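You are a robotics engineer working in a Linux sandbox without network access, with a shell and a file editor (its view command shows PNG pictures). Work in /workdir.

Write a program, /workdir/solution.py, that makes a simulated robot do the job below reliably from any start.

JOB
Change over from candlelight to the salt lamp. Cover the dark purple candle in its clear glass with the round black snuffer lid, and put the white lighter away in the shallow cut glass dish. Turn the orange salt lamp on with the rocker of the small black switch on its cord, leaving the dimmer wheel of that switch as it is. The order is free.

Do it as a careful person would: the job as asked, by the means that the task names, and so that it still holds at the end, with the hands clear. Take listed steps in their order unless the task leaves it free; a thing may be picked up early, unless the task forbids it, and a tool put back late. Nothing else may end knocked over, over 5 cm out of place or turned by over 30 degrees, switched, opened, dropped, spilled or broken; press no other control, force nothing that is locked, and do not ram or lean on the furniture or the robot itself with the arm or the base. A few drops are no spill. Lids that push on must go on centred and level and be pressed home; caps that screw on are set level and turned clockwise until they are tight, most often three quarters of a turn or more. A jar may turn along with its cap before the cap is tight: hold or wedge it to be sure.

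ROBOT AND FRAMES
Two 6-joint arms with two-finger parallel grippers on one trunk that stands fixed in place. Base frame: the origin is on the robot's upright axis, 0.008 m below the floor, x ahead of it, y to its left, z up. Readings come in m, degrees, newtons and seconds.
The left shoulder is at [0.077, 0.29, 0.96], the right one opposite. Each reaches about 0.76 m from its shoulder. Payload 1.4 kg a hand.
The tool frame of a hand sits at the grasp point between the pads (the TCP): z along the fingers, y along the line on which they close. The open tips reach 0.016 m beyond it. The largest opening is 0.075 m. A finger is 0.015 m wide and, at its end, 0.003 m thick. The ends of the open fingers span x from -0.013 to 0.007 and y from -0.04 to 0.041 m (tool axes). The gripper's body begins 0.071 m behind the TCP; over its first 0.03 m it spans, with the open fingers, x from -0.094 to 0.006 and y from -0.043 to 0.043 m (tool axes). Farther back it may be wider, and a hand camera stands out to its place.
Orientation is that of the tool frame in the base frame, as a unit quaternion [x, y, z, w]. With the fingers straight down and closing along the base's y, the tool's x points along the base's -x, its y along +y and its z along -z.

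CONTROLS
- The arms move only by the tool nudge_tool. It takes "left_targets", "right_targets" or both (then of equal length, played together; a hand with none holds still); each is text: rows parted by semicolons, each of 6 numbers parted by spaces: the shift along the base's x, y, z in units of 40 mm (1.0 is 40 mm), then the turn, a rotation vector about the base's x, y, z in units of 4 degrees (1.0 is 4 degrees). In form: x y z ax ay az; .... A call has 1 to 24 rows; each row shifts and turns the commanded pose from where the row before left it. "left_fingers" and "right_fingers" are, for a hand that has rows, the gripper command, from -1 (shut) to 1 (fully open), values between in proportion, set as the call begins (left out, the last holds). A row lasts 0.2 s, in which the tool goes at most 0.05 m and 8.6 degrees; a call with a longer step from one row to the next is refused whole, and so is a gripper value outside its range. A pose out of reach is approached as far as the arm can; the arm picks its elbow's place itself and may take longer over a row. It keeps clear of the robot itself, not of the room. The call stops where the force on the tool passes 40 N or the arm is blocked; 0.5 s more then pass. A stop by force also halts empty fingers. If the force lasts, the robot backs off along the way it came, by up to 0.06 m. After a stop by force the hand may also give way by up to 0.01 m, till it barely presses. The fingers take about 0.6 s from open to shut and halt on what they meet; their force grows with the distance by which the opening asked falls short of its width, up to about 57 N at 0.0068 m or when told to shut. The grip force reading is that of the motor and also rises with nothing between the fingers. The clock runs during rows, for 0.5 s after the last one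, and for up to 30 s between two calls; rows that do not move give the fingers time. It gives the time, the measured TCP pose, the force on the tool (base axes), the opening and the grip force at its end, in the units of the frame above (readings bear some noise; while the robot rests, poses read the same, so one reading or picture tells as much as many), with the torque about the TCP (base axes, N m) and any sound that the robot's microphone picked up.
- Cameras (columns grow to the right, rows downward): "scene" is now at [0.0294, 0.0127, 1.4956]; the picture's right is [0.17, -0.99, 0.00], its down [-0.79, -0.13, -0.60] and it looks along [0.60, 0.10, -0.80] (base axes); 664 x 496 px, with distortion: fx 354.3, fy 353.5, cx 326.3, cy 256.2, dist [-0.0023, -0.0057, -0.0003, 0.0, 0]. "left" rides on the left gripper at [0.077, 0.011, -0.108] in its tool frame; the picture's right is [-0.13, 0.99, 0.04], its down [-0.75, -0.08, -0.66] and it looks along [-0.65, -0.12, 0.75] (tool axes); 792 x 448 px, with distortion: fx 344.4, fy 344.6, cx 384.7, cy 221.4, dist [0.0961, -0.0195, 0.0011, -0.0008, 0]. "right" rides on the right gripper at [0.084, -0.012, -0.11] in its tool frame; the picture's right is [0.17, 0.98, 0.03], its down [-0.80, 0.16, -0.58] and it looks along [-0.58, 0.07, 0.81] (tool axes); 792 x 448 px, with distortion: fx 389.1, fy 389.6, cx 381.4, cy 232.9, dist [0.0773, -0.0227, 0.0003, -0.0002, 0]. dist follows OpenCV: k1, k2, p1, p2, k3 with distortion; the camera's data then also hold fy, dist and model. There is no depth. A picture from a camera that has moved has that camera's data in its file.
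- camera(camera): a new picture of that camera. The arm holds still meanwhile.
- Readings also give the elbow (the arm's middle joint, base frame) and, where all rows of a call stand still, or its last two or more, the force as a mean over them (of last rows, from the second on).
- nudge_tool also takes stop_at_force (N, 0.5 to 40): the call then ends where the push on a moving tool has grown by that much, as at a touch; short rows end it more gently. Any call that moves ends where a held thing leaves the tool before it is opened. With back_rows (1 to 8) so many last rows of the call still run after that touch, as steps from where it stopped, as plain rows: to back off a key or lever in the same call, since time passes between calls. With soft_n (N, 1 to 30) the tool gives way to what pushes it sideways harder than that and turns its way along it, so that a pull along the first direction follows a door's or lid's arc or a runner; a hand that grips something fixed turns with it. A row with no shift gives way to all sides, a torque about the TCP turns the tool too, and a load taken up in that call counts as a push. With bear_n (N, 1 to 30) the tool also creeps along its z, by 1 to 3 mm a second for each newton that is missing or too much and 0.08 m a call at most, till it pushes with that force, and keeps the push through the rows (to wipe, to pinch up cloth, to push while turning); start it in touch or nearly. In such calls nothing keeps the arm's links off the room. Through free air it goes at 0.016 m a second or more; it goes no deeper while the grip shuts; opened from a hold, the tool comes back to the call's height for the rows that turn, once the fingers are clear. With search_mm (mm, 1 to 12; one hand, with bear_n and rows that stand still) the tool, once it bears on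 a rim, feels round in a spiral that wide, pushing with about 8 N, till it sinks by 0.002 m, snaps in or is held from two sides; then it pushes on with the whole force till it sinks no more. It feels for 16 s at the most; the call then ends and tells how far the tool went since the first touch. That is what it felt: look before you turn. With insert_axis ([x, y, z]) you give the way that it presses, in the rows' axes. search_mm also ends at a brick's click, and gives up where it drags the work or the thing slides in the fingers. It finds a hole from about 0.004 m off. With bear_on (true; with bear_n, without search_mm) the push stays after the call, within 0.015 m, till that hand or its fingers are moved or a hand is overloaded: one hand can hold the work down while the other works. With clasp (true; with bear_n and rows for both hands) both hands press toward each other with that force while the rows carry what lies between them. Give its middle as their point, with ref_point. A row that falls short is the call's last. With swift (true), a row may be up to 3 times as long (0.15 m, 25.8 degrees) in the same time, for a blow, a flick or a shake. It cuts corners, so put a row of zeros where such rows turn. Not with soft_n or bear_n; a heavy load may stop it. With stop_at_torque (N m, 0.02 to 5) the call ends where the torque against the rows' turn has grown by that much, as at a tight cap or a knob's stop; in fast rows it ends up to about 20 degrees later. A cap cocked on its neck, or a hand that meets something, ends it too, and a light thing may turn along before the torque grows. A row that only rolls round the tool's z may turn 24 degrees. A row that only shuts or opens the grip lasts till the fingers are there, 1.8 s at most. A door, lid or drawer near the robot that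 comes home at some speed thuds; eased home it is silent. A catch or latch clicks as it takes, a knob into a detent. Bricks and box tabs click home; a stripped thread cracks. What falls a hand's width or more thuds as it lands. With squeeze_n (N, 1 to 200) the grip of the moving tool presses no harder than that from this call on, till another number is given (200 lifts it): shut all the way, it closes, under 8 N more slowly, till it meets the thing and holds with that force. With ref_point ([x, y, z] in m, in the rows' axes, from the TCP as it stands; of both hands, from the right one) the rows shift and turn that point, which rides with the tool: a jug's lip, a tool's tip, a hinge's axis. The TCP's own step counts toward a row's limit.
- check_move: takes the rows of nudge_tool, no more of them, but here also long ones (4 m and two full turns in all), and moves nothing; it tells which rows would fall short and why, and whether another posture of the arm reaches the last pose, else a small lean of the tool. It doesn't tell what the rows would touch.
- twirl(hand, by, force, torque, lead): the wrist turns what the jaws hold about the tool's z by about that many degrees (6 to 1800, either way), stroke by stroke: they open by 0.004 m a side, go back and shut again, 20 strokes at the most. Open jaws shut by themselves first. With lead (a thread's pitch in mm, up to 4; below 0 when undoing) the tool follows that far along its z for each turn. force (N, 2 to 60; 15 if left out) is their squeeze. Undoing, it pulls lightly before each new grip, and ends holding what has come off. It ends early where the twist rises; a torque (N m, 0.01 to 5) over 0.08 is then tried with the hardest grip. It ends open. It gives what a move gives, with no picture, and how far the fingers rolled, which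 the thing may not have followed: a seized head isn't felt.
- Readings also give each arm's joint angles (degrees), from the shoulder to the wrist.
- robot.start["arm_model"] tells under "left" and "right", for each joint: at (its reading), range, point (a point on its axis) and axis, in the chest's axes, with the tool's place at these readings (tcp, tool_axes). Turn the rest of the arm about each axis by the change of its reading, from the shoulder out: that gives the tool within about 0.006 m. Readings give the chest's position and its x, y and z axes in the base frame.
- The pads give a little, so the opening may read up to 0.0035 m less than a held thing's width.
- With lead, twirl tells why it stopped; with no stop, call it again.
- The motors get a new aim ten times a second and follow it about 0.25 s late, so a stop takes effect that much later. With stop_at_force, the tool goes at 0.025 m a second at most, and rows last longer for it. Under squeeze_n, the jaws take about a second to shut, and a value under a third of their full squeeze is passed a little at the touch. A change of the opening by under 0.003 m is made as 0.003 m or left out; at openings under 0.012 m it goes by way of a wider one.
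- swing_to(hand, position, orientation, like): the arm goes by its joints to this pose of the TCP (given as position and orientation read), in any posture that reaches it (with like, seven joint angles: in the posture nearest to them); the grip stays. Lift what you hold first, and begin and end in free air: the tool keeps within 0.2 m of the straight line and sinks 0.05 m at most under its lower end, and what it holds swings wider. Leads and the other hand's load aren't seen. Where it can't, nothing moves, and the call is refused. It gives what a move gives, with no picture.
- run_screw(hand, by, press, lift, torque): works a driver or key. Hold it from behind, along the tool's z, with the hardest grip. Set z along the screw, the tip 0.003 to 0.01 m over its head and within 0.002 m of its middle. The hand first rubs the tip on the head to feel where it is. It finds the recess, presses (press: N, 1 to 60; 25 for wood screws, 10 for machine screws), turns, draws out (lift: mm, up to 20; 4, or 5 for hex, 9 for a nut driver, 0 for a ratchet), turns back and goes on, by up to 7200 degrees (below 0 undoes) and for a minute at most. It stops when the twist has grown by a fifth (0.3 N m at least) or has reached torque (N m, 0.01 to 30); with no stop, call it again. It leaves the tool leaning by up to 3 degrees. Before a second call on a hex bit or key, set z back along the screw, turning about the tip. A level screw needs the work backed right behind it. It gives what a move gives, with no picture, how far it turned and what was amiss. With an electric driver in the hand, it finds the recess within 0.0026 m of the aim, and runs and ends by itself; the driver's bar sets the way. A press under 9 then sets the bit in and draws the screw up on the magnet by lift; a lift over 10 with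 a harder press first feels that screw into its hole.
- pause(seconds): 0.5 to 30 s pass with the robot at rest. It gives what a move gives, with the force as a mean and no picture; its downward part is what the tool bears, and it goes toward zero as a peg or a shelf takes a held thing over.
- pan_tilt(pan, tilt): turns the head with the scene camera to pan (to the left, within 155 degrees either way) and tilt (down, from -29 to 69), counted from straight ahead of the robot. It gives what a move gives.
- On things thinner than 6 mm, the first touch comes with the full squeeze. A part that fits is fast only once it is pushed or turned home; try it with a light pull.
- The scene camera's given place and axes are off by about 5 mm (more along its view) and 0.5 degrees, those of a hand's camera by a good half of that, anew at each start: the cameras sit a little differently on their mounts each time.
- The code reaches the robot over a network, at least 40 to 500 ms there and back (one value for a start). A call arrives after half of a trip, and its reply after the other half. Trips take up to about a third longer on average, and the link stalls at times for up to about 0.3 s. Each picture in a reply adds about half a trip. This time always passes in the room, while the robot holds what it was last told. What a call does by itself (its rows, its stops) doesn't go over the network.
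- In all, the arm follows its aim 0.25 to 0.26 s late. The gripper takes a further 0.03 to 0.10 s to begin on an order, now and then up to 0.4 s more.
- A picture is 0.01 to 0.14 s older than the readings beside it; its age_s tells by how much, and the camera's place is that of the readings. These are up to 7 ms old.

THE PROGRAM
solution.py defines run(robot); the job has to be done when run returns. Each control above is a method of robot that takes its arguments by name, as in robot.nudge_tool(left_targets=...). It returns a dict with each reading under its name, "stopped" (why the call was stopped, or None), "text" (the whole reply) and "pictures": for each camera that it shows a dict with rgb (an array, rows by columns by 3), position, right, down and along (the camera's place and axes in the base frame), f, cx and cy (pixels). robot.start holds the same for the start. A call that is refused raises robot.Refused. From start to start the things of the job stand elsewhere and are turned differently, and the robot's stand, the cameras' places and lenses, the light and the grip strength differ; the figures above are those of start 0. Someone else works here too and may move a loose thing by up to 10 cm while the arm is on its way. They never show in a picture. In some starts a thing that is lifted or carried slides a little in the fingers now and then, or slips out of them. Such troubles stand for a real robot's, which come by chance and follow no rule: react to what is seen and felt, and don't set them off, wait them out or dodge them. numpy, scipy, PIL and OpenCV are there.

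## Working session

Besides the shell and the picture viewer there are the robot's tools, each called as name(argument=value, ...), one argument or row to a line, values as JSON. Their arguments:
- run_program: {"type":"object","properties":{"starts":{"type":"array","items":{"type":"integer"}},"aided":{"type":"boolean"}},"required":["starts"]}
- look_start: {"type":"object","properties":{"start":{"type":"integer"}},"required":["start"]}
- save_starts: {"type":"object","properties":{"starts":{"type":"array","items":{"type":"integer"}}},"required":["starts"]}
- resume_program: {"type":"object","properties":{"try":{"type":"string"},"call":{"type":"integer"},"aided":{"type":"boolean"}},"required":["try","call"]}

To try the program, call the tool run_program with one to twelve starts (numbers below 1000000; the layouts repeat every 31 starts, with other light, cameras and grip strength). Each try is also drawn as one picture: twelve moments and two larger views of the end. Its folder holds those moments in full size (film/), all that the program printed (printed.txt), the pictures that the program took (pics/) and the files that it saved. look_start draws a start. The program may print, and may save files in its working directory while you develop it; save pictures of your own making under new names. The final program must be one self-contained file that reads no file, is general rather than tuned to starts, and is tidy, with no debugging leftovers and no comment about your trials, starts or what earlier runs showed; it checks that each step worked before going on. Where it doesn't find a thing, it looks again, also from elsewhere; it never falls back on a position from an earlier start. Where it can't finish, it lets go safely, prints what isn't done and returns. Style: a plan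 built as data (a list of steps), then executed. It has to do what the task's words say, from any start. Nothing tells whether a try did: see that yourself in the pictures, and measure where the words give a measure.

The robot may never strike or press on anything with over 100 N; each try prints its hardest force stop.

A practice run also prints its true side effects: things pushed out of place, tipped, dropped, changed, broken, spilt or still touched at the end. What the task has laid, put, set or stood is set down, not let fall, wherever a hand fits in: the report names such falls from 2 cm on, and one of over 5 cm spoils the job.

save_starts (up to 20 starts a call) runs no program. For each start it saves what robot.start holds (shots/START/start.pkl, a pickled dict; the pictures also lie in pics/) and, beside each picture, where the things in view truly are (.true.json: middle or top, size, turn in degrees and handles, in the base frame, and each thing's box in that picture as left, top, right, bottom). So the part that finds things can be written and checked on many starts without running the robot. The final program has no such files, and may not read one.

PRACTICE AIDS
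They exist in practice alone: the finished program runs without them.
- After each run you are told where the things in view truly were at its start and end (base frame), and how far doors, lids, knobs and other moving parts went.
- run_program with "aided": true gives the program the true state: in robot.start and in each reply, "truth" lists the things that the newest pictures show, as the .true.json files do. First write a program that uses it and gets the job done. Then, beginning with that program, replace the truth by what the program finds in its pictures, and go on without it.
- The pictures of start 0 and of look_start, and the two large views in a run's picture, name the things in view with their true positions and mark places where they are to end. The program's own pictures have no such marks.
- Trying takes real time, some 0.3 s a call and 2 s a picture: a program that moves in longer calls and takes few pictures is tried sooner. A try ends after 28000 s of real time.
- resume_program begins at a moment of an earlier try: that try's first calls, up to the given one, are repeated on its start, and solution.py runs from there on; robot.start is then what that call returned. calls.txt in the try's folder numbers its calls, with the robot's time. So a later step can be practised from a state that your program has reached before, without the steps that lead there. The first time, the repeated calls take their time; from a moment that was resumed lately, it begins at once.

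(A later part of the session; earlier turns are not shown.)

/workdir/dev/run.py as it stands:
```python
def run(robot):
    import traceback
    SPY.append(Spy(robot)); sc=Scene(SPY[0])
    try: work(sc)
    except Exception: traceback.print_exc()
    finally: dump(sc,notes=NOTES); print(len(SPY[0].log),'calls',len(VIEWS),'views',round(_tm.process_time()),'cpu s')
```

```bash
cd /workdir && ls && wc -l src/*.py dev/run.py dev/logger.py && cat build.sh && cat src/a_core.py src/b_views.py
```

```text
__pycache__
bak1
bak2
build.sh
dev
mont.py
o1
o2
pics
runs
shots
solution.py
src
start0
summ.py
t1.py
tmp.png
tmp_a.png
v
  137 src/a_core.py
  308 src/b_views.py
  247 src/c_things.py
  189 src/d_space.py
  207 src/e_motion.py
  253 src/f_eyes.py
  246 src/g_plans.py
  217 src/h_job.py
    6 dev/run.py
   52 dev/logger.py
 1862 total
#!/bin/bash
# usage: build.sh [dev files...]
cd /workdir; cat src/*.py "$@" > solution.py; python3 -m py_compile solution.py && wc -l solution.py
from copy import copy
from typing import Callable, NamedTuple

import cv2
import numpy as np
from scipy import ndimage
from scipy.sparse.csgraph import dijkstra
from scipy.spatial.transform import Rotation, Slerp

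# ---------------------------------------------------------------------------
# Arm geometry. Joints: base yaw, shoulder, elbow, wrist pitch, wrist yaw, roll.
# ---------------------------------------------------------------------------

SIDES = ("left", "right")
ARM_BASE = {"left": np.array([0.06, 0.3, 0.9602]), "right": np.array([0.06, -0.3, 0.9602])}
UPPER_ARM, FOREARM, FOREARM_BEND = 0.264, np.hypot(0.245, 0.06), np.arctan2(0.06, 0.245)
JOINT_LOW = np.array([-140, -80, 23, -86, -80, -115])
JOINT_HIGH = np.array([140, 115, 165, 86, 80, 115])
FOLDED, STRETCHED = np.array([0.0, -10, 103, 78, 0, 0]), np.array([0.0, 80, 23, 30, 0, 0])
# Degrees by which each joint's motor, and the link behind it, give way to a newton metre.
MOTOR_GIVE = np.degrees(1 / np.array([80, 80, 80, 10, 10, 10]))
LINK_GIVE = np.array([0, 0.045, 0.045, 0.2, 0.2, 0.2])
FULL_OPENING, TIP = 0.075, 0.016
UP = np.array([0.0, 0.0, 1.0])
FINGERS_DOWN = np.diag([-1.0, 1, -1])

# The parts of a camera's corrections ("fix"): those of its arm, and those of its mount.
OFFSETS, BASE_SHIFT, BASE_TURN = slice(0, 6), slice(6, 9), slice(9, 12)
MOUNT_SHIFT, MOUNT_TURN = slice(12, 15), slice(15, 18)


def turn(axis, degrees):
    """Rotation matrices about base axis 0, 1 or 2."""
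    angle = np.radians(np.asarray(degrees, float))
    i, j = (axis + 1) % 3, (axis + 2) % 3
    R = np.zeros(angle.shape + (3, 3))
    R[..., axis, axis] = 1
    R[..., i, i] = R[..., j, j] = np.cos(angle)
    R[..., j, i], R[..., i, j] = np.sin(angle), -np.sin(angle)
    return R


def heading(degrees):
    return turn(2, degrees)[..., 0]


def bearing(v):
    return np.degrees(np.arctan2(v[..., 1], v[..., 0]))


def wrap(degrees, period=360):
    return (degrees + period / 2) % period - period / 2


def norm(v):
    return np.linalg.norm(v, axis=-1)


def unit(v):
    return v / (norm(v)[..., None] + 1e-12)


def rotate(R, v):
    return (R @ np.asarray(v, float)[..., None])[..., 0]


def rotvec(R):
    return Rotation.from_matrix(R).as_rotvec(degrees=True)


def spin(vector):
    matrices = Rotation.from_rotvec(np.reshape(vector, (-1, 3)), degrees=True).as_matrix()
    return matrices.reshape(np.shape(vector) + (3,))


def mesh(*axes):
    return [a.ravel() for a in np.meshgrid(*axes, indexing="ij")]


def links(side, q):
    """Elbow, wrist, wrist yaw joint, TCP and tool axes at joint angles q."""
    R = turn(2, q[..., 0])
    shoulder = ARM_BASE[side] + R @ [0.02, 0, 0]
    R = R @ turn(1, q[..., 1])
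    elbow = shoulder + R @ [0, 0, UPPER_ARM]
    R = R @ turn(1, q[..., 2] - 90)
    wrist = elbow + R @ [0.245, 0, 0.06]
    R = R @ turn(1, q[..., 3])
    knuckle = wrist + R @ [0.074, 0, 0.04]
    centre = wrist + R @ [0.074, 0, 0]
    R = R @ turn(2, q[..., 4]) @ turn(1, 90) @ turn(2, q[..., 5])
    return elbow, wrist, knuckle, centre + R @ [0.044, 0, 0.1663], R


def forward(side, q):
    return links(side, q)[3:]


def inverse(side, p, R):
    """Joint angles for tool poses; a pose out of reach gets a straight elbow."""
    centre = p - R @ [0.044, 0, 0.1663] - ARM_BASE[side]
    yaw = bearing(centre)
    local = turn(2, -yaw) @ R
    x, z = local[..., 0], local[..., 2]
    pitch = np.arctan2(-z[..., 2], z[..., 0])
    out = norm(centre[..., :2]) - 0.02 - 0.074 * np.cos(pitch)
    up = centre[..., 2] + 0.074 * np.sin(pitch)
    cosine = (out ** 2 + up ** 2 - UPPER_ARM ** 2 - FOREARM ** 2) / (2 * UPPER_ARM * FOREARM)
    bend = np.arccos(np.clip(cosine, -1, 1))
    rise = np.arctan2(up, out) + np.arctan2(FOREARM * np.sin(bend),
                                            UPPER_ARM + FOREARM * np.cos(bend))
    elbow = bend + FOREARM_BEND
    under = np.stack([-np.sin(pitch), 0 * pitch, -np.cos(pitch)], -1)
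    roll = np.arctan2((np.cross(under, x) * z).sum(-1), (under * x).sum(-1))
    return np.degrees(np.stack([np.radians(yaw), np.pi / 2 - rise, elbow, pitch + rise - elbow,
                                np.arcsin(np.clip(z[..., 1], -1, 1)), roll], -1))


def sag(q):
    """How far the links bend under their weight, as joint angles."""
    slopes = np.radians(np.cumsum(q[..., 1:4], -1) - [90, 104, 90])
    torques = np.cumsum((np.cos(slopes) * [8.1, 4.7, 1.4])[..., ::-1], -1)[..., ::-1]
    return torques @ np.eye(3, 6, 1) * LINK_GIVE


def true_joints(side, q, fix):
    """The joint angles at which an arm stands when it reads q.

    The readings also err as if the arm's base stood askew; that fades as the elbow comes straight."""
    p, R = forward(side, q)
    tilt = spin(0.01 * fix[..., BASE_TURN])
    moved = ARM_BASE[side] + rotate(tilt, p - ARM_BASE[side]) + 0.01 * fix[..., BASE_SHIFT]
    change = 100 * wrap(inverse(side, moved, tilt @ R) - inverse(side, p, R))
    change /= np.maximum(abs(change).max(-1, keepdims=True) / 8.7, 1)
    return q + fix[..., OFFSETS] + sag(q) + change


# ---------------------------------------------------------------------------
# Pictures, and the calibration of arms and cameras from them.
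# ---------------------------------------------------------------------------

# Outline of a finger as its hand's camera sees it (tool axes, y from the pad).
FINGER_EDGE = np.array([[-0.043, 0, -0.04], [-0.0124, 0, 0.0092], [0.0012, 0, 0.016],
                        [0.0055, 0, 0.016], [0.0055, 0.0032, 0.016],
                        [0.004, 0.0086, -0.0082], [0.004, 0.0239, -0.045]])
FINGER_ROOT = np.array([[0.005, 0.028, -0.052], [0.005, 0.028, -0.095], [-0.06, 0, -0.07]])
CARRIAGE = np.array([[0.006, y, z] for y, z in
                     [(-0.065, -0.06), (0.065, -0.06), (0.065, -0.1), (-0.065, -0.1)]])

HAND_SPREAD = np.r_[1.5, 1, 1, 3.5, 2, 3, [0.02] * 3, 0.3, 1.5, 1.5, 0.002, 0.002, 0.004, [0.3] * 3]
SCENE_SPREAD = np.r_[[0] * 12, 0.003, 0.003, 0.006, [0.5] * 3]
PLAY_SPREAD = np.array([0.15, 0.05, 0.05, 0.1, 0.1, 0.1])
NUDGE = 1e-3
# Straight ahead of its base, with the fingers down, an arm reads its fingertips' place best.
WELL_READ = np.array([[x, 0, z] for x in (0.2, 0.42) for z in (-0.15, 0)])


def blur(image, sigma):
    return cv2.GaussianBlur(image.astype(np.float32), (0, 0), sigma)


def disc(radius):
    size = 2 * int(round(radius)) + 1
    return cv2.getStructuringElement(cv2.MORPH_ELLIPSE, (size, size))


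def sample(image, pixels):
    """Bilinear values of an image at any array of pixel places; zero outside."""
    flat = pixels.reshape(-1, 2).astype(np.float32)
    table = np.resize(flat, (len(flat) // 512 + 1, 512, 2))
    values = cv2.remap(image, table, None, cv2.INTER_LINEAR)
    return values.reshape((-1,) + image.shape[2:])[:len(flat)].reshape(
        pixels.shape[:-1] + image.shape[2:])


class Lens:
    def __init__(self, picture):
        self.focal = np.array([picture["f"], picture.get("fy", picture["f"])])
        self.middle = np.array([picture["cx"], picture["cy"]])
        self.dist = picture.get("dist", np.zeros(5))
        self.shape = picture["rgb"].shape[:2]

    def pixels(self, local):
        depth = np.maximum(local[..., 2], 1e-3)
        x, y = local[..., 0] / depth, local[..., 1] / depth
        k1, k2, p1, p2, _ = self.dist
        r2 = np.minimum(x * x + y * y, 2.5)
        xy = np.clip(x * y, -1, 1)
        gain = 1 + r2 * (k1 + k2 * r2)
        u = x * gain + 2 * p1 * xy + p2 * (r2 + 2 * np.minimum(x * x, 2.5))
        v = y * gain + 2 * p2 * xy + p1 * (r2 + 2 * np.minimum(y * y, 2.5))
        return np.clip(np.stack([u, v], -1) * self.focal + self.middle, -5000, 5000)


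class HandCamera(Lens):
    def __init__(self, start, side):
        picture = start["pictures"][side]
        super().__init__(picture)
        tool = Rotation.from_quat(start[side + "_orientation"]).as_matrix()
        self.place = (np.array(picture["position"]) - start[side + "_position"]) @ tool
        self.axes = tool.T @ np.array([picture[k] for k in ("right", "down", "along")]).T

    def unmasked(self, opening, load=()):
        """The part of the picture that neither the gripper nor its load hides."""
        finger = np.r_[FINGER_EDGE, FINGER_ROOT] + [0, opening / 2, 0]
        outlines = [self.pixels((part - self.place) @ self.axes).astype(np.int32)
                    for part in (finger, finger * [1, -1, 1], CARRIAGE)]
        if len(load):
            outlines.append(cv2.convexHull(
                self.pixels((load - self.place) @ self.axes).astype(np.int32)))
        mask = np.ones(self.shape, np.uint8)
        for outline in outlines:
            cv2.fillPoly(mask, [outline], 0)
        return cv2.erode(mask, disc(6)).astype(np.float32)

    def align(self, views):
        """Corrects the camera's place by where the open fingers show; returns the shift."""
        mean = blur(np.mean([v.rgb.max(2) / v.rgb.mean() for v in views], 0), 1.2)
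        points, normals = [], []
        for sign in (1, -1):
            edge = (FINGER_EDGE + [0, FULL_OPENING / 2, 0]) * [1, sign, 1]
            edge = (edge - self.place) @ self.axes
            for a, b, count in zip(edge, edge[1:], (10, 4, 1, 4, 8, 10)):
                along = unit(self.pixels(b) - self.pixels(a))
                points += [a + (b - a) * (k + 0.5) / count for k in range(count)]
                normals += [sign * 1.5 * np.array([along[1], -along[0]])] * count
        shift = np.zeros(3)
        for span, count in ((0.013, 27), (0.0015, 13)):
            shifts = shift + np.stack(mesh(*[np.linspace(-span, span, count)] * 3), -1)
            at = self.pixels(np.array(points) - shifts[:, None])
            shift = shifts[(sample(mean, at + normals) - sample(mean, at - normals)).sum(1).argmax()]
        self.place = self.place + self.axes @ shift
        return shift


class View(Lens):
    """One picture with the best estimate of where it was taken from."""

    def __init__(self, camera, picture, joints=None, slack=0):
        super().__init__(picture)
        self.camera, self.joints, self.slack = camera, joints, slack
        self.rgb = np.asarray(picture["rgb"])
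        self.given = (np.array(picture["position"]),
                      np.array([picture[k] for k in ("right", "down", "along")]).T)
        self.position, self.axes = self.given
        self.play, self.channels = np.zeros(6), {}
        self.free = np.ones(self.shape, np.float32)
        self.light = blur(self.rgb @ np.float32([0.4, 0.45, 0.15]), 0.6)

    def pose(self, fix, play):
        """The camera's place and axes under one or many corrections."""
        position, axes = self.given
        position, axes = position + fix[..., MOUNT_SHIFT] @ axes.T, axes @ spin(fix[..., MOUNT_TURN])
        if self.joints is None:
            return position, axes
        read_p, read_R = forward(self.camera, self.joints)
        p, R = forward(self.camera, true_joints(self.camera, self.joints, fix) + self.slack + play)
        return p + rotate(R @ read_R.T, position - read_p), R @ read_R.T @ axes

    def project(self, points):
        return self.pixels((points - self.position) @ self.axes)

    def sees(self, points):
        return sample(self.free, self.project(points)) > 0.99

    def outline(self, points):
        return cv2.convexHull(self.project(points).astype(np.int32))

    def past(self, screens):
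        """The same view without what these sets of corner points hide."""
        view = copy(self)
        view.free = self.free.copy()
        for corners in screens:
            if ((corners - self.position) @ self.axes)[:, 2].min() > 0.01:
                cv2.fillConvexPoly(view.free, self.outline(corners), 0)
        return view


class Grid:
    """A square raster lying level; rows run along y and columns along x."""

    def __init__(self, centre, half, cell):
        self.cell, self.size = cell, 2 * int(half / cell) + 1
        self.corner = np.array(centre[:2]) - cell * (self.size // 2)
        steps = np.arange(self.size) * cell
        self.xy = (np.stack(np.meshgrid(steps, steps), -1) + self.corner).astype(np.float32)

    def at(self, z):
        return np.dstack([self.xy, np.full(self.xy.shape[:2], z, np.float32)])

    def index(self, points):
        return (points[..., :2] - self.corner) / self.cell

    def point(self, index, z):
        xy = self.corner + np.asarray(index) * self.cell
        return np.concatenate([xy, np.full(xy.shape[:-1] + (1,), z)], -1)


def texture_from_above(view, grid, z, scale):
    """The picture laid onto the table, reduced to its local contrast, and where it counts."""
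    points = grid.at(z)
    at = view.project(points)
    valid = (sample(view.free, at) > 0.99) & (unit(points - view.position)[..., 2] < -0.45)
    light = np.log(sample(view.light, at) + 10) * valid
    fine = blur(light, 1) / (blur(valid, 1) + 1e-6)
    coarse = blur(light, scale) / (blur(valid, scale) + 1e-6)
    return np.tanh((fine - coarse) / 0.15) * valid, valid


def peak_offset(before, top, after):
    return 0.5 * (before - after) / min(before - 2 * top + after, -1e-6)


def match_views(views, pairs, grid, z, patch, search):
    """Places on the table that two views share: (view, view, ray in the first, in the second)."""
    size, flats, usable, corners = 2 * patch + 1, {}, {}, {}
    for i in {i for pair in pairs for i in pair}:
        flat, valid = texture_from_above(views[i], grid, z, patch / 2.5)
        usable[i] = cv2.boxFilter(valid.astype(np.float32), -1, (size, size),
                                  borderType=cv2.BORDER_CONSTANT) > 0.9
        found = cv2.goodFeaturesToTrack(flat, 400, 0.003, patch, blockSize=patch,
                                        mask=usable[i].astype(np.uint8))
        corners[i] = [] if found is None else found[:, 0].astype(int)
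        flats[i] = np.pad(flat, patch + search)
    matches = []
    for i, j in pairs:
        for x, y in corners[i]:
            if not usable[j][y, x]:
                continue
            template = flats[i][y + search:y + search + size, x + search:x + search + size]
            window = flats[j][y:y + 2 * search + size, x:x + 2 * search + size]
            fit = cv2.matchTemplate(window, template, cv2.TM_CCOEFF_NORMED)
            _, best, _, (u, v) = cv2.minMaxLoc(fit)
            if best > 0.65 and 0 < u < 2 * search and 0 < v < 2 * search:
                there = (x + u - search + peak_offset(*fit[v, u - 1:u + 2]),
                         y + v - search + peak_offset(*fit[v - 1:v + 2, u]))
                matches.append((i, j, *[(grid.point(at, z) - w.position) @ w.axes
                                        for w, at in ((views[i], (x, y)), (views[j], there))]))
    return matches


class Calibration:
    """Finds the table's height and the errors of arms and cameras that make the pictures agree."""

    def __init__(self, table):
        self.table = table
        self.fix = {camera: np.zeros(len(HAND_SPREAD)) for camera in SIDES + ("scene",)}
        self.tips, self.views, self.matches = {}, [], []

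    def place(self, view):
        view.position, view.axes = view.pose(self.fix[view.camera], view.play)

    def pin_fingers(self, side, camera, views):
        """Notes where the point between the fingertips lies in the camera's axes."""
        given = ([0, 0, TIP] - camera.place) @ camera.axes
        self.fix[side][MOUNT_SHIFT] = shift = camera.align(views)
        self.tips[side] = given, given - shift

    def add(self, views, centre, half, stages):
        """Takes in new views; a stage is (cell, patch, search, tolerance)."""
        first, kept = len(self.views), self.matches
        self.views += views
        for view in views:
            self.place(view)
        pairs = [(j, i) for j in range(first, len(self.views)) for i in range(j)]
        for cell, patch, search, tolerance in stages:
            grid = Grid(centre, half, cell)
            self.matches = kept + match_views(self.views, pairs, grid, self.table, patch, search)
            if len(self.matches) > len(kept):
                self.adjust(tolerance)

    def expectations(self, side, fix):
        """How far an arm's corrections are from what is known of its fingertips, in spreads."""
        given, seen = self.tips[side]
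        miss = rotate(spin(-fix[:, MOUNT_TURN]), given - fix[:, MOUNT_SHIFT]) - seen
        places = ARM_BASE[side] + WELL_READ
        truly = forward(side, true_joints(side, inverse(side, places, FINGERS_DOWN), fix[:, None]))[0]
        return np.c_[miss / [0.0001, 0.0001, 0.0003], (truly - places).reshape(len(fix), -1) / 0.002]

    def adjust(self, tolerance):
        """Robust Gauss-Newton steps; the unknowns are counted in their expected spreads."""
        views, cameras = self.views, list(self.fix)
        level = len(cameras) * len(HAND_SPREAD)
        fixes = dict(zip(cameras, np.arange(level).reshape(len(cameras), -1)))
        one, two, ray_one, ray_two = map(np.array, zip(*self.matches))
        spread = np.r_[HAND_SPREAD, HAND_SPREAD, SCENE_SPREAD, 0.05, np.tile(PLAY_SPREAD, len(views))]
        now = np.concatenate([self.fix[c] for c in cameras] + [[0]] + [v.play for v in views])
        x = np.divide(now, spread, out=np.zeros(len(now)), where=spread > 0)
        owned = np.array([np.r_[fixes[v.camera], level + 1 + 6 * k + np.arange(6)]
                          for k, v in enumerate(views)])
        rough = np.array([v.camera == "scene" for v in views])
        noise = tolerance + 0.001 * (rough[one] | rough[two])

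        def nudged(columns):
            """The present values of some unknowns, then the same with each changed a little."""
            return (x[columns] + NUDGE * np.eye(len(columns) + 1, len(columns), -1)) * spread[columns]

        def pose_and_rates(view, columns):
            position, axes = view.pose(*np.hsplit(nudged(columns), [-6]))
            turned = (axes[1:] @ np.linalg.inv(axes[0]))[:, [2, 0, 1], [1, 2, 0]]
            return position[0], axes[0], np.c_[position[1:] - position[0], turned].T / NUDGE

        def landing(index, rays, poses):
            """Where rays meet the table, their slopes, and the place's derivatives."""
            position, axes, rates = (np.array(part)[index] for part in zip(*poses))
            d = rotate(axes, rays)
            slope, drop = d[:, :2] / d[:, 2:], self.table + x[level] * spread[level] - position[:, 2:]
            onto = np.concatenate([np.broadcast_to(np.eye(2), (len(d), 2, 2)), -slope[..., None]], 2)
            lever = np.cross((d * drop / d[:, 2:])[:, None], onto)
            jacobian = np.zeros((len(d), 2, len(x)), np.float32)
            np.put_along_axis(jacobian, owned[index, None], np.concatenate([onto, lever], 2) @ rates, 2)
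            jacobian[:, :, level] = slope * spread[level]
            return position[:, :2] + slope * drop, slope, jacobian

        for width in (6, 4, 3, 2, 1.5, 1, 1, 1):
            poses = [pose_and_rates(*entry) for entry in zip(views, owned)]
            a, b = landing(one, ray_one, poses), landing(two, ray_two, poses)
            along = unit(a[1] - b[1])
            frame = np.stack([along, along[:, ::-1] * [1, -1]], 1) / noise[:, None, None]
            miss, jacobian = rotate(frame, a[0] - b[0]), frame.astype(np.float32) @ (a[2] - b[2])
            # A match off the table's plane misses along the parallax, but still tells across it.
            weight = 0.1 / (1 + (np.c_[norm(miss), miss[:, 1]] / width) ** 2) ** 2
            jacobian = jacobian.reshape(-1, len(x))
            weighted = jacobian.T * weight.ravel()
            curvature, gradient = weighted @ jacobian + np.eye(len(x)), weighted @ miss.ravel() + x
            for side in self.tips:
                misses = self.expectations(side, nudged(fixes[side]))
                rates = (misses[1:] - misses[0]) / NUDGE
                curvature[np.ix_(fixes[side], fixes[side])] += rates @ rates.T
                gradient[fixes[side]] += rates @ misses[0]
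            x = x - np.linalg.solve(curvature, gradient)
        values = x * spread
        self.table += values[level]
        self.fix = {camera: values[columns] for camera, columns in fixes.items()}
        agreed = norm(miss) < 1.5
        self.support = np.bincount(np.r_[one[agreed], two[agreed]], minlength=len(views))
        for view, columns in zip(views, owned):
            view.play = values[columns[-6:]]
            self.place(view)


SURVEY_STAGES = [(0.003, 14, 28, 0.008), (0.003, 12, 14, 0.004), (0.002, 10, 10, 0.002),
                 (0.001, 12, 6, 0.0008)]
```

```bash
cd /workdir && cat src/c_things.py src/d_space.py
```

```text
# ---------------------------------------------------------------------------
# Finding the things by their outlines. A pose is (x, y, yaw in degrees); a row of an
# outline is (x, y, normal x, normal y, lower edge, upper edge, undercut of the lower edge).
# ---------------------------------------------------------------------------

LID_RADIUS, LID_HEIGHT, KNOB_RADIUS = 0.032, 0.026, 0.008
GLASS_RADIUS, GLASS_HEIGHT, WAX_RADIUS, WAX_HEIGHT = 0.029, 0.076, 0.026, 0.05
LIGHTER_SIZE, LIGHTER_NECK = np.array([0.08, 0.022, 0.0115]), 0.024
DISH_HALF, DISH_HEIGHT, DISH_FLARE = 0.041, 0.022, 0.013
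SWITCH_SIZE, DIAL_PLACE, DIAL_TOP = np.array([0.062, 0.024, 0.014]), 0.014, 0.02
LAMP_RADIUS, LAMP_HEIGHT = 0.052, 0.19


def ring(radius, low, high, count=24, uprights=0):
    """The outline of a cylinder; x points away from the camera."""
    normals = heading(np.arange(count) * 360 / count + 180 / count)[:, :2]
    rows = [[*(radius * n), *n, low, high, 0] for n in normals]
    rows += [[0, s * radius, 0, s, z, z, 0] for s in (1, -1)
             for z in np.linspace(low, high, uprights + 2)[1:-1]]
    return np.array(rows)


def flanks(x0, x1, half, low, high, count, undercut=0):
    return np.array([[x, s * half, 0, s, low, high, undercut] for s in (1, -1)
                     for x in np.linspace(x0, x1, 2 * count + 1)[1::2]])


def end_face(x, sign, ys, low, high):
    return np.array([[x, y, sign, 0, low, high, 0] for y in ys])


def square(half, low, high, count=7, undercut=0):
    two = flanks(undercut - half, half - undercut, half, low, high, count, undercut)
    return np.r_[two, two[:, [1, 0, 3, 2, 4, 5, 6]]]


def channel(view, name):
    """Feature images of a view, made when first asked for."""
    if name not in view.channels:
        red, green, blue = np.moveaxis(np.log(blur(view.rgb, 0.7) + 12), 2, 0)
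        light = np.log(view.light + 12)
        view.channels.update(red=red, blue=blue, pale=blue - 0.7 * red, orange=blur(red - green, 1.5),
                             grain=np.log(blur(abs(light - blur(light, 1.3)), 1.2) + 0.008))
    return view.channels[name]


class Probe:
    """Reads one view along the outlines of a thing, at many poses at once."""

    def __init__(self, view, kind, poses, z, fine):
        self.view, self.z, self.fine = view, np.broadcast_to(z, len(poses))[:, None], fine
        self.xy, self.slope = poses[:, None, :2].astype(np.float32), kind.slope
        sight = np.c_[poses[:, :2], self.z] - view.position
        pixel = norm(sight) / view.focal[0] / np.sqrt(np.maximum(-unit(sight)[:, 2], 0.05))
        self.weight = 1 / np.maximum(pixel, 0.0005)
        self.gap = np.maximum(1.3 * pixel, 0.001 if fine else 0.0035)[:, None, None]
        yaw = poses[:, 2] if kind.period else bearing(sight)
        self.frame = turn(2, -yaw)[:, :2, :2].astype(np.float32)

    def read(self, name, outline, gaps):
        xy, normal = self.xy + outline[:, :2] @ self.frame, outline[:, 2:4] @ self.frame
        low, high, undercut = outline[:, 4:].T
        eye = self.view.position
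        slant = ((xy - eye[:2]) * normal).sum(-1) / np.maximum(eye[2] - self.z, 0.01)
        top_shows = slant * (high - low) > -undercut
        xy = xy - normal * np.where(top_shows, 0, undercut)[..., None]
        z = self.z + np.where(top_shows, high, low) + self.slope * outline[:, 0]
        at = self.view.project(np.array([np.dstack([xy + g * self.gap * normal, z]) for g in gaps]))
        return sample(channel(self.view, name), at), (sample(self.view.free, at) > 0.99).all(0)

    def tally(self, contrast, seen):
        """Weighted sum of the softly limited contrasts, sum of the weights, and share in view."""
        value = np.tanh(contrast * (0.5 if self.fine else 1))
        return np.array([(value * seen).mean(1) * self.weight, seen.mean(1) * self.weight, seen.mean(1)])

    def step(self, name, outline, rise, width=1):
        """The channel rises by about `rise` from inside the outline to outside."""
        (inside, outside), seen = self.read(name, outline, (-width, width))
        return self.tally((outside - inside) / rise, seen)

    def line(self, name, outline, depth):
        """The outline is a thin dark line wherever it shows against something bright."""
        (inside, on, outside), seen = self.read(name, outline, (-1.3, 0, 1.3))
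        return self.tally(np.maximum(np.minimum(inside, outside) - on, 0) / depth, seen)

    def against_ground(self, name, inner, outline):
        (inside,), seen = self.read(name, inner, (0,))
        (outside,), _ = self.read(name, outline, (2,))
        return np.median(outside, 1)[:, None] - inside, seen

    def filled(self, name, inner, outline, rise):
        """The channel is lower at the inner points than round the outline."""
        difference, seen = self.against_ground(name, inner, outline)
        return self.tally(difference / rise, seen)

    def clear(self, name, inner, outline, tolerance):
        """The ground shows through at the inner points, dimmed by less than the tolerance."""
        difference, seen = self.against_ground(name, inner, outline)
        return self.tally(4 * (1 - difference / tolerance), seen)


def lid_cues(probe):
    edge = ring(LID_RADIUS, 0.0005, 0.003)
    return [probe.step("red", edge, 0.5),
            probe.filled("red", ring(0.016, 0.005, 0.005, 8), edge, 0.5)]


def candle_cues(probe):
    wax = ring(WAX_RADIUS, 0.006, WAX_HEIGHT, 20, 4)
    rim = probe.line("red", ring(GLASS_RADIUS - 0.0008, GLASS_HEIGHT, GLASS_HEIGHT, 32), 0.2)
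    edge = probe.step("red", wax, 0.5)
    return [edge + rim * [[1], [0], [0]] * (1 if probe.fine else 0.2),
            probe.filled("red", ring(0.012, 0.015, 0.04, 8), wax, 0.5)]


def lighter_cues(probe):
    end, half, top = LIGHTER_SIZE * [0.5, 0.5, 0.9]
    across = (-0.006, 0, 0.006)
    head = np.r_[flanks(LIGHTER_NECK, end, half, 0.002, top, 3), end_face(end, 1, across, 0.002, top)]
    body = np.r_[flanks(-end, LIGHTER_NECK, half, 0.008, top, 7), end_face(-end, -1, across, 0.008, top)]
    neck = end_face(LIGHTER_NECK, -1, np.linspace(-0.008, 0.008, 5), top, top)
    return [probe.step("red", head, 0.6), probe.step("blue", neck, 0.6), probe.step("pale", body, -0.15),
            probe.filled("pale", flanks(-end, LIGHTER_NECK, 0.004, top, top, 8), body, -0.2)]


def dish_cues(probe):
    rim = square(DISH_HALF + 0.004, 0.001, DISH_HEIGHT - 0.003, undercut=DISH_FLARE)
    wall = square(DISH_HALF - 0.005, 0.015, 0.015)
    return [probe.step("grain", rim, -0.5, 1.6), probe.filled("grain", wall, rim, -0.5),
            probe.clear("red", wall, rim, 0.8)]


def switch_cues(probe):
    end, half, top = SWITCH_SIZE * [0.5, 0.5, 0.9]
    beside_cord = (-0.009, -0.007, 0.007, 0.009)
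    sides = flanks(-end, end, half, 0.002, top, 7)
    ends = np.r_[end_face(end, 1, beside_cord, 0.002, top), end_face(-end, -1, beside_cord, 0.002, top)]
    return [probe.step("red", sides, 0.25), probe.step("red", ends, 0.25),
            probe.filled("red", flanks(-end, end, 0.003, top, top, 4), sides, 0.25)]


def lamp_cues(probe):
    edge = ring(LAMP_RADIUS - 0.004, 0.01, LAMP_HEIGHT - 0.04, 16, 6)
    foot = ring(LAMP_RADIUS - 0.004, 0.005, 0.005)
    return [probe.step("orange", edge, -0.25, 3), probe.step("blue", foot[foot[:, 0] < 0], 0.5, 3),
            probe.filled("orange", ring(0.025, 0.03, 0.13, 8, 4), edge, -0.25)]


class Kind(NamedTuple):
    """How a thing shows in pictures."""
    cues: Callable
    period: int          # yaw after which it looks the same; 0 if it is round
    least: float         # lowest score at which it counts as seen
    channel: str         # its most telling patch shows in this channel,
    contrast: float      # stands out by about this much,
    patch: tuple         # has this half length, half width and rounding,
    height: float        # and lies this high
    lead: float = 0.0    # and this far ahead of the middle
    slope: float = 0.0   # its rise along its x, where it lies aslant


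KINDS = {
    "lamp": Kind(lamp_cues, 0, 0.55, "orange", 0.2, (0, 0, 0.05), 0.08),
    "candle": Kind(candle_cues, 0, 0.72, "red", -0.4, (0, 0, WAX_RADIUS), 0.028),
    "lid": Kind(lid_cues, 0, 0.75, "red", -0.4, (0, 0, LID_RADIUS), 0.003),
    "dish": Kind(dish_cues, 90, 0.55, "grain", 0.3, (DISH_HALF, DISH_HALF, 0), 0.018),
    "lighter": Kind(lighter_cues, 360, 0.62, "red", -0.8, (0, 0, 0.009), 0.008, 0.032),
    "switch": Kind(switch_cues, 180, 0.7, "red", -0.2, (*SWITCH_SIZE[:2] / 2, 0), 0.008),
}


def box_distance(xy, length, width, rounding):
    """Signed distance from a rounded rectangle given by its half sizes."""
    beyond = abs(xy) - [length, width]
    return norm(np.maximum(beyond, 0)) + np.minimum(beyond.max(-1), 0) - rounding


def rate(kind, views, poses, z, fine=False):
    """How well the views bear out each pose, from 0 to about 1."""
    sums = sum(np.array(kind.cues(Probe(v, kind, poses, z, fine))) for v in views)
    cues = np.maximum(sums[:, 0] / (sums[:, 1] + 15), 0.01)
    in_view = sums[:, 2].mean(0) / min(0.55 * len(views), 1.6)
    return np.exp(np.log(cues).mean(0)) * np.minimum(in_view, 1)


def pose_spread(kind, reach, steps, swing, turns):
    shifts = np.linspace(-reach, reach, steps)
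    return np.stack(mesh(shifts, shifts, np.linspace(-swing, swing, turns) if kind.period else [0]), 1)


def likely_patches(kind, views, centre, radius, z):
    """Places where the views, laid over each other, show the thing's telling patch."""
    size = sum(kind.patch[1:])
    grid, stamp = Grid(centre, radius + 0.08, 0.002), Grid((0, 0), 0.07, 0.002)
    points, total, count = grid.at(z + kind.height), np.zeros(grid.xy.shape[:2], np.float32), 0.5
    for view in views:
        at = view.project(points)
        flat, seen = sample(channel(view, kind.channel), at), np.floor(sample(view.free, at))
        window = (int(5 * size / grid.cell),) * 2
        ground = cv2.blur(flat * seen, window) / (cv2.blur(seen, window) + 1e-6)
        total, count = total + np.tanh((flat - ground) / kind.contrast) * seen, count + seen
    response = 0
    for yaw in range(0, kind.period if kind.patch[0] else 1, 15):
        edge = box_distance(stamp.xy @ turn(2, yaw)[:2, :2], *kind.patch) / min(0.5 * size, 0.008)
        inside, outside = (np.maximum(d, 0) * np.exp(-d ** 2) for d in (-edge, edge))
        kernel = inside / inside.sum() - outside / outside.sum()
        response = np.maximum(response, cv2.filter2D(total / count, -1, kernel))
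    peaks = (response == ndimage.maximum_filter(response, 9)) & (response > 0)
    peaks &= norm(grid.xy - centre[:2]) < radius + kind.lead
    return grid.xy[peaks][np.argsort(-response[peaks])][:int(6 + 50 * radius)]


def refine(kind, views, pose, z):
    for reach, swing in ((0.003, 6), (0.0015, 3), (0.0006, 1.2)):
        poses = pose + pose_spread(kind, reach, 7, swing, 5)
        pose = poses[rate(kind, views, poses, z, True).argmax()]
    return pose


def candidates(kind, views, centre, radius, z):
    """The likeliest poses of a thing round a place, best first, as (score, pose)."""
    yaws = np.arange(0, kind.period or 1, 15)
    seeds = likely_patches(kind, views, centre, radius, z)
    if not len(seeds):
        return []
    poses = np.array([np.c_[seed - kind.lead * heading(yaws)[:, :2], yaws] for seed in seeds])
    for spread, keep in ((pose_spread(kind, 0.004, 3, 0, 1), 8),
                         (pose_spread(kind, 0.006, 5, 10, 5), 4),
                         (pose_spread(kind, 0.003, 5, 4, 3), 4)):
        poses = (poses[:, :, None] + spread).reshape(len(poses), -1, 3)
        scores = rate(kind, views, poses.reshape(-1, 3), z).reshape(len(poses), -1)
        order = np.argsort(-scores.max(1))[:keep]
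        poses, scores = poses[order, scores.argmax(1)[order]][:, None], scores.max(1)[order]
    return list(zip(scores, poses[:, 0]))


def white_mark(views, middle):
    """How strongly the brightest small spot stands out on a dial's face at that place."""
    grid, total, weights = Grid(middle, 0.014, 0.0005), 0, 1e-6
    for view in views:
        if view.sees(middle):
            flat = sample(channel(view, "red"), view.project(grid.at(middle[2])))
            weight = norm(view.position - middle) ** -2
            total, weights = total + weight * cv2.morphologyEx(flat, cv2.MORPH_TOPHAT, disc(5)), weights + weight
    return np.max(total * (norm(grid.xy - middle[:2]) < 0.007)) / weights


# ---------------------------------------------------------------------------
# Free space: what stands on the table, and the room that an arm takes up.
# ---------------------------------------------------------------------------

# Upright solids of each thing: (shift along x, half length, half width, rounding, height).
SOLIDS = {
    "lamp": [(0, 0, 0, LAMP_RADIUS + 0.008, LAMP_HEIGHT + 0.005)],
    "candle": [(0, 0, 0, GLASS_RADIUS, GLASS_HEIGHT)],
    "lid": [(0, 0, 0, LID_RADIUS, 0.008), (0, 0, 0, KNOB_RADIUS, LID_HEIGHT)],
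    "dish": [(0, DISH_HALF, DISH_HALF, 0, DISH_HEIGHT)],
    "lighter": [(0, *LIGHTER_SIZE[:2] / 2, 0, LIGHTER_SIZE[2])],
    "switch": [(0, *SWITCH_SIZE[:2] / 2, 0, DIAL_TOP)],
    "trunk": [(0, 0.17, 0.44, 0, 0.95)],
}
FIXED, TALL = ("lamp", "switch"), ("lamp", "candle")
TALLEST, AMPLE = 0.22, 0.085


class Thing:
    """A thing where it was last seen: the middle of its foot, and its yaw."""

    def __init__(self, name, pose=(0, 0, 0), z=0.0, slope=0.0):
        self.name, self.foot, self.yaw, self.slope = name, np.r_[pose[:2], z], pose[2], slope

    @property
    def pose(self):
        return np.r_[self.foot[:2], self.yaw]

    def point(self, local):
        return self.foot + np.asarray(local) @ turn(2, -self.yaw)

    def corners(self, margin=0.0):
        around = heading(np.arange(16) * 22.5 + 11.25)
        return self.point(np.concatenate([
            np.sign(around) * [length, width, 0] + around * (rounding + margin) + [x, 0, z]
            for x, length, width, rounding, height in SOLIDS[self.name] for z in (0, height)]))

    def distance(self, points):
        local = (points - self.foot) @ turn(2, self.yaw)
        gaps = []
        for x, length, width, rounding, height in SOLIDS[self.name]:
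            aside = box_distance(local[..., :2] - [x, 0], length, width, rounding)
            above = local[..., 2] - height
            gaps.append(np.where(np.minimum(aside, above) > 0, np.hypot(aside, above),
                                 np.maximum(aside, above)))
        return np.min(gaps, 0)


def hand_spheres(opening):
    """The gripper as rows (x, y, z, radius) in tool axes: fingers, carriage, motor, camera."""
    sections = [(0.016, 0.001, 0.003), (0.009, -0.0125, 0.005), (-0.008, -0.024, 0.009),
                (-0.027, -0.038, 0.017), (-0.048, -0.058, 0.026)]
    rows = [[x, sign * (opening / 2 + y), z, 0] for z, back, thick in sections for sign in (1, -1)
            for x, y in ((0.006, thick), (back / 2, thick), (back, 0.7 * thick))]
    rows += [[x, y, -0.074, 0.003] for x in np.linspace(-0.091, 0.003, 5)
             for y in np.linspace(-0.04, 0.04, 5)]
    rows += [[x, y, -0.095, 0.012] for x in (-0.082, -0.044, -0.006) for y in (-0.031, 0.031)]
    rows += [[-0.044, 0, z, 0.036] for z in (-0.115, -0.14, -0.166)]
    rows += [[x, 0, -0.125, 0.01] for x in (0.015, 0.038, 0.06)]
    rows += [[x, y, z, 0.011] for x, z in ((0.084, -0.116), (0.087, -0.13)) for y in (-0.012, 0.012)]
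    return np.array(rows)


def arm_spheres(side, q, hand):
    """Centres and radii of spheres that cover the arm and the given hand."""
    elbow, wrist, knuckle, p, R = links(side, q)
    limb = [knuckle] + [wrist + (elbow - wrist) * share for share in (0, 0.2, 0.4, 0.6, 0.8, 1)]
    limb += [elbow + (ARM_BASE[side] - elbow) * share for share in (0.25, 0.5, 0.75)]
    centres = np.concatenate([p[..., None, :] + hand[:, :3] @ np.swapaxes(R, -1, -2),
                              np.stack(limb, -2)], -2)
    return centres, np.r_[hand[:, 3], [0.042] * len(limb)]


def bare_pixels(view, centre):
    """Where a view shows the cloth, or something as bright and smooth behind the table."""
    points = Grid(centre, 0.15, 0.005).at(centre[2])
    at = view.project(points[view.sees(points)])
    if len(at) < 200:
        return None
    red, orange, grain = (channel(view, name) for name in ("red", "orange", "grain"))
    level = np.median(sample(red, at))
    at = at[sample(red, at) >= level]
    bare = ((red > level - 0.55) & (orange < np.median(sample(orange, at)) + 0.3)
            & (grain < np.median(sample(grain, at)) + 0.6))
    _, labels, stats, _ = cv2.connectedComponentsWithStats(bare.astype(np.uint8), connectivity=4)
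    return bare & (stats[labels, cv2.CC_STAT_AREA] > 150)


def beyond_front_edge(xy, cloth):
    """How far places lie beyond the straight edge where the cloth ends toward the robot."""
    best = (-np.inf,)
    for normal in heading(bearing(-xy.mean(0)) + np.arange(-75, 76))[:, :2]:
        out = (xy @ normal - (xy @ normal).min()) / 0.005
        drop = np.convolve(np.bincount(out.astype(int), cloth), [-1] * 5 + [1] * 5, "valid")
        if drop.max() > best[0]:
            best = drop.max(), (out - drop.argmax() - 5) * 0.005
    return best[1]


def carve(views, masks, feet):
    """Raises a column on each foot for as long as it hides the cloth in nearly all views."""
    heights, doubt = np.zeros((2, len(feet)))
    for height in np.arange(0.012, TALLEST, 0.008):
        live = np.flatnonzero(doubt < 4)
        clear, covered = sum(sample(mask, view.project(feet[live] + height * UP))
                             for view, mask in zip(views, masks)).T
        taken = clear < 0.2 * covered - (0.3 if height > 0.1 else 0.1)
        doubt[live] = np.where(taken, np.maximum(doubt[live] - 0.5, 0), doubt[live] + 1)
        heights[live[taken & (doubt[live] < 2)]] = height + 0.004
    return heights


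class Room:
    """The things of the job, and a height map of all else, carved out of the views.

    Without views, all is taken to be as tall as the tallest thing."""

    def __init__(self, things, table, views=()):
        self.things, self.table = things, table
        self.centre = np.mean([thing.foot for thing in things.values()], 0)
        self.grid = Grid(self.centre, 0.5, 0.005)
        self.heights, self.inland = np.zeros((2,) + self.grid.xy.shape[:2], np.float32)
        if views:
            self.chart(views)
        else:
            self.heights[:] = TALLEST - 0.01
        self.heights[~self.known_zone()] = 1
        free = np.arange(0, 0.4, self.grid.cell) >= self.heights[..., None]
        self.field = ndimage.distance_transform_edt(free).astype(np.float32) * self.grid.cell

    def chart(self, views):
        views, masks = zip(*[(v, self.evidence(v, bare)) for v in views
                             if (bare := bare_pixels(v, self.centre)) is not None])
        feet = self.grid.at(self.table)
        near = np.min([norm(feet - thing.foot) for thing in self.things.values()], 0) < 0.28
        clear, covered = sum(sample(m, v.project(feet[near])) for v, m in zip(views, masks)).T
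        self.inland[near] = -beyond_front_edge(feet[near, :2], (clear - covered) / (clear + covered + 1))
        # Next to the switch there is only its cord, which lies flat.
        cells = (self.inland > 0.012) & (self.things["switch"].distance(feet) > 0.05)
        self.heights[cells] = carve(views, masks, feet[cells])

    def evidence(self, view, bare):
        """Two layers: where the view is clear of unknown things, and where it shows some."""
        mask = np.dstack([bare, ~bare]).astype(np.float32)
        for name in reversed(SOLIDS):
            if name in self.things:
                cv2.fillConvexPoly(mask, view.outline(self.things[name].corners(0.006)),
                                   (float(name not in TALL), 0))
        return mask * view.free[..., None]

    def known_zone(self):
        """The span between the arms and the things; there may be walls beyond it."""
        around = heading(np.arange(0, 360, 15))
        points = [base + 0.4 * around for base in ARM_BASE.values()]
        points += [thing.corners(0.055 if name in FIXED else 0.15) for name, thing in self.things.items()]
        hull = cv2.convexHull(self.grid.index(np.concatenate(points)).astype(np.int32))
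        return cv2.fillConvexPoly(np.zeros(self.heights.shape, np.uint8), hull, 1) > 0

    def from_edge(self, points):
        return sample(self.inland, self.grid.index(points))

    def is_raised(self, thing):
        return thing.foot[2] > self.table + 0.003

    def distance(self, points, ignore=()):
        """How far points are from everything that stands on the table, up to AMPLE."""
        index = np.moveaxis(self.grid.index(points)[..., ::-1], -1, 0)
        level = (points[..., 2] - self.table) / self.grid.cell
        gap = ndimage.map_coordinates(self.field, [*index, level], order=1, mode="nearest")
        for thing in [*self.things.values(), Thing("trunk")]:
            if thing.name not in ignore:
                corners = thing.corners()
                near = ((points > corners.min(0) - AMPLE) & (points < corners.max(0) + AMPLE)).all(-1)
                gap[near] = np.minimum(gap[near], thing.distance(points[near]))
        return np.minimum(gap, AMPLE)

    def clearance(self, arm, q, hand, ignore=()):
        """The least gap round hand and forearm at each posture.

        Fingers that are at work on things to be ignored may also touch the table."""
        centres, radii = arm_spheres(arm.side, q.reshape(-1, 6), hand)
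        centres, radii = centres[:, :-5], radii[:-5]
        over_table = centres[..., 2] - self.table
        if ignore:
            over_table[:, np.flatnonzero(hand[:, 2] > -0.03)] = AMPLE
        gap = np.minimum(self.distance(centres, ignore), over_table + 0.003) - radii
        return gap.min(1).reshape(q.shape[:-1])
```

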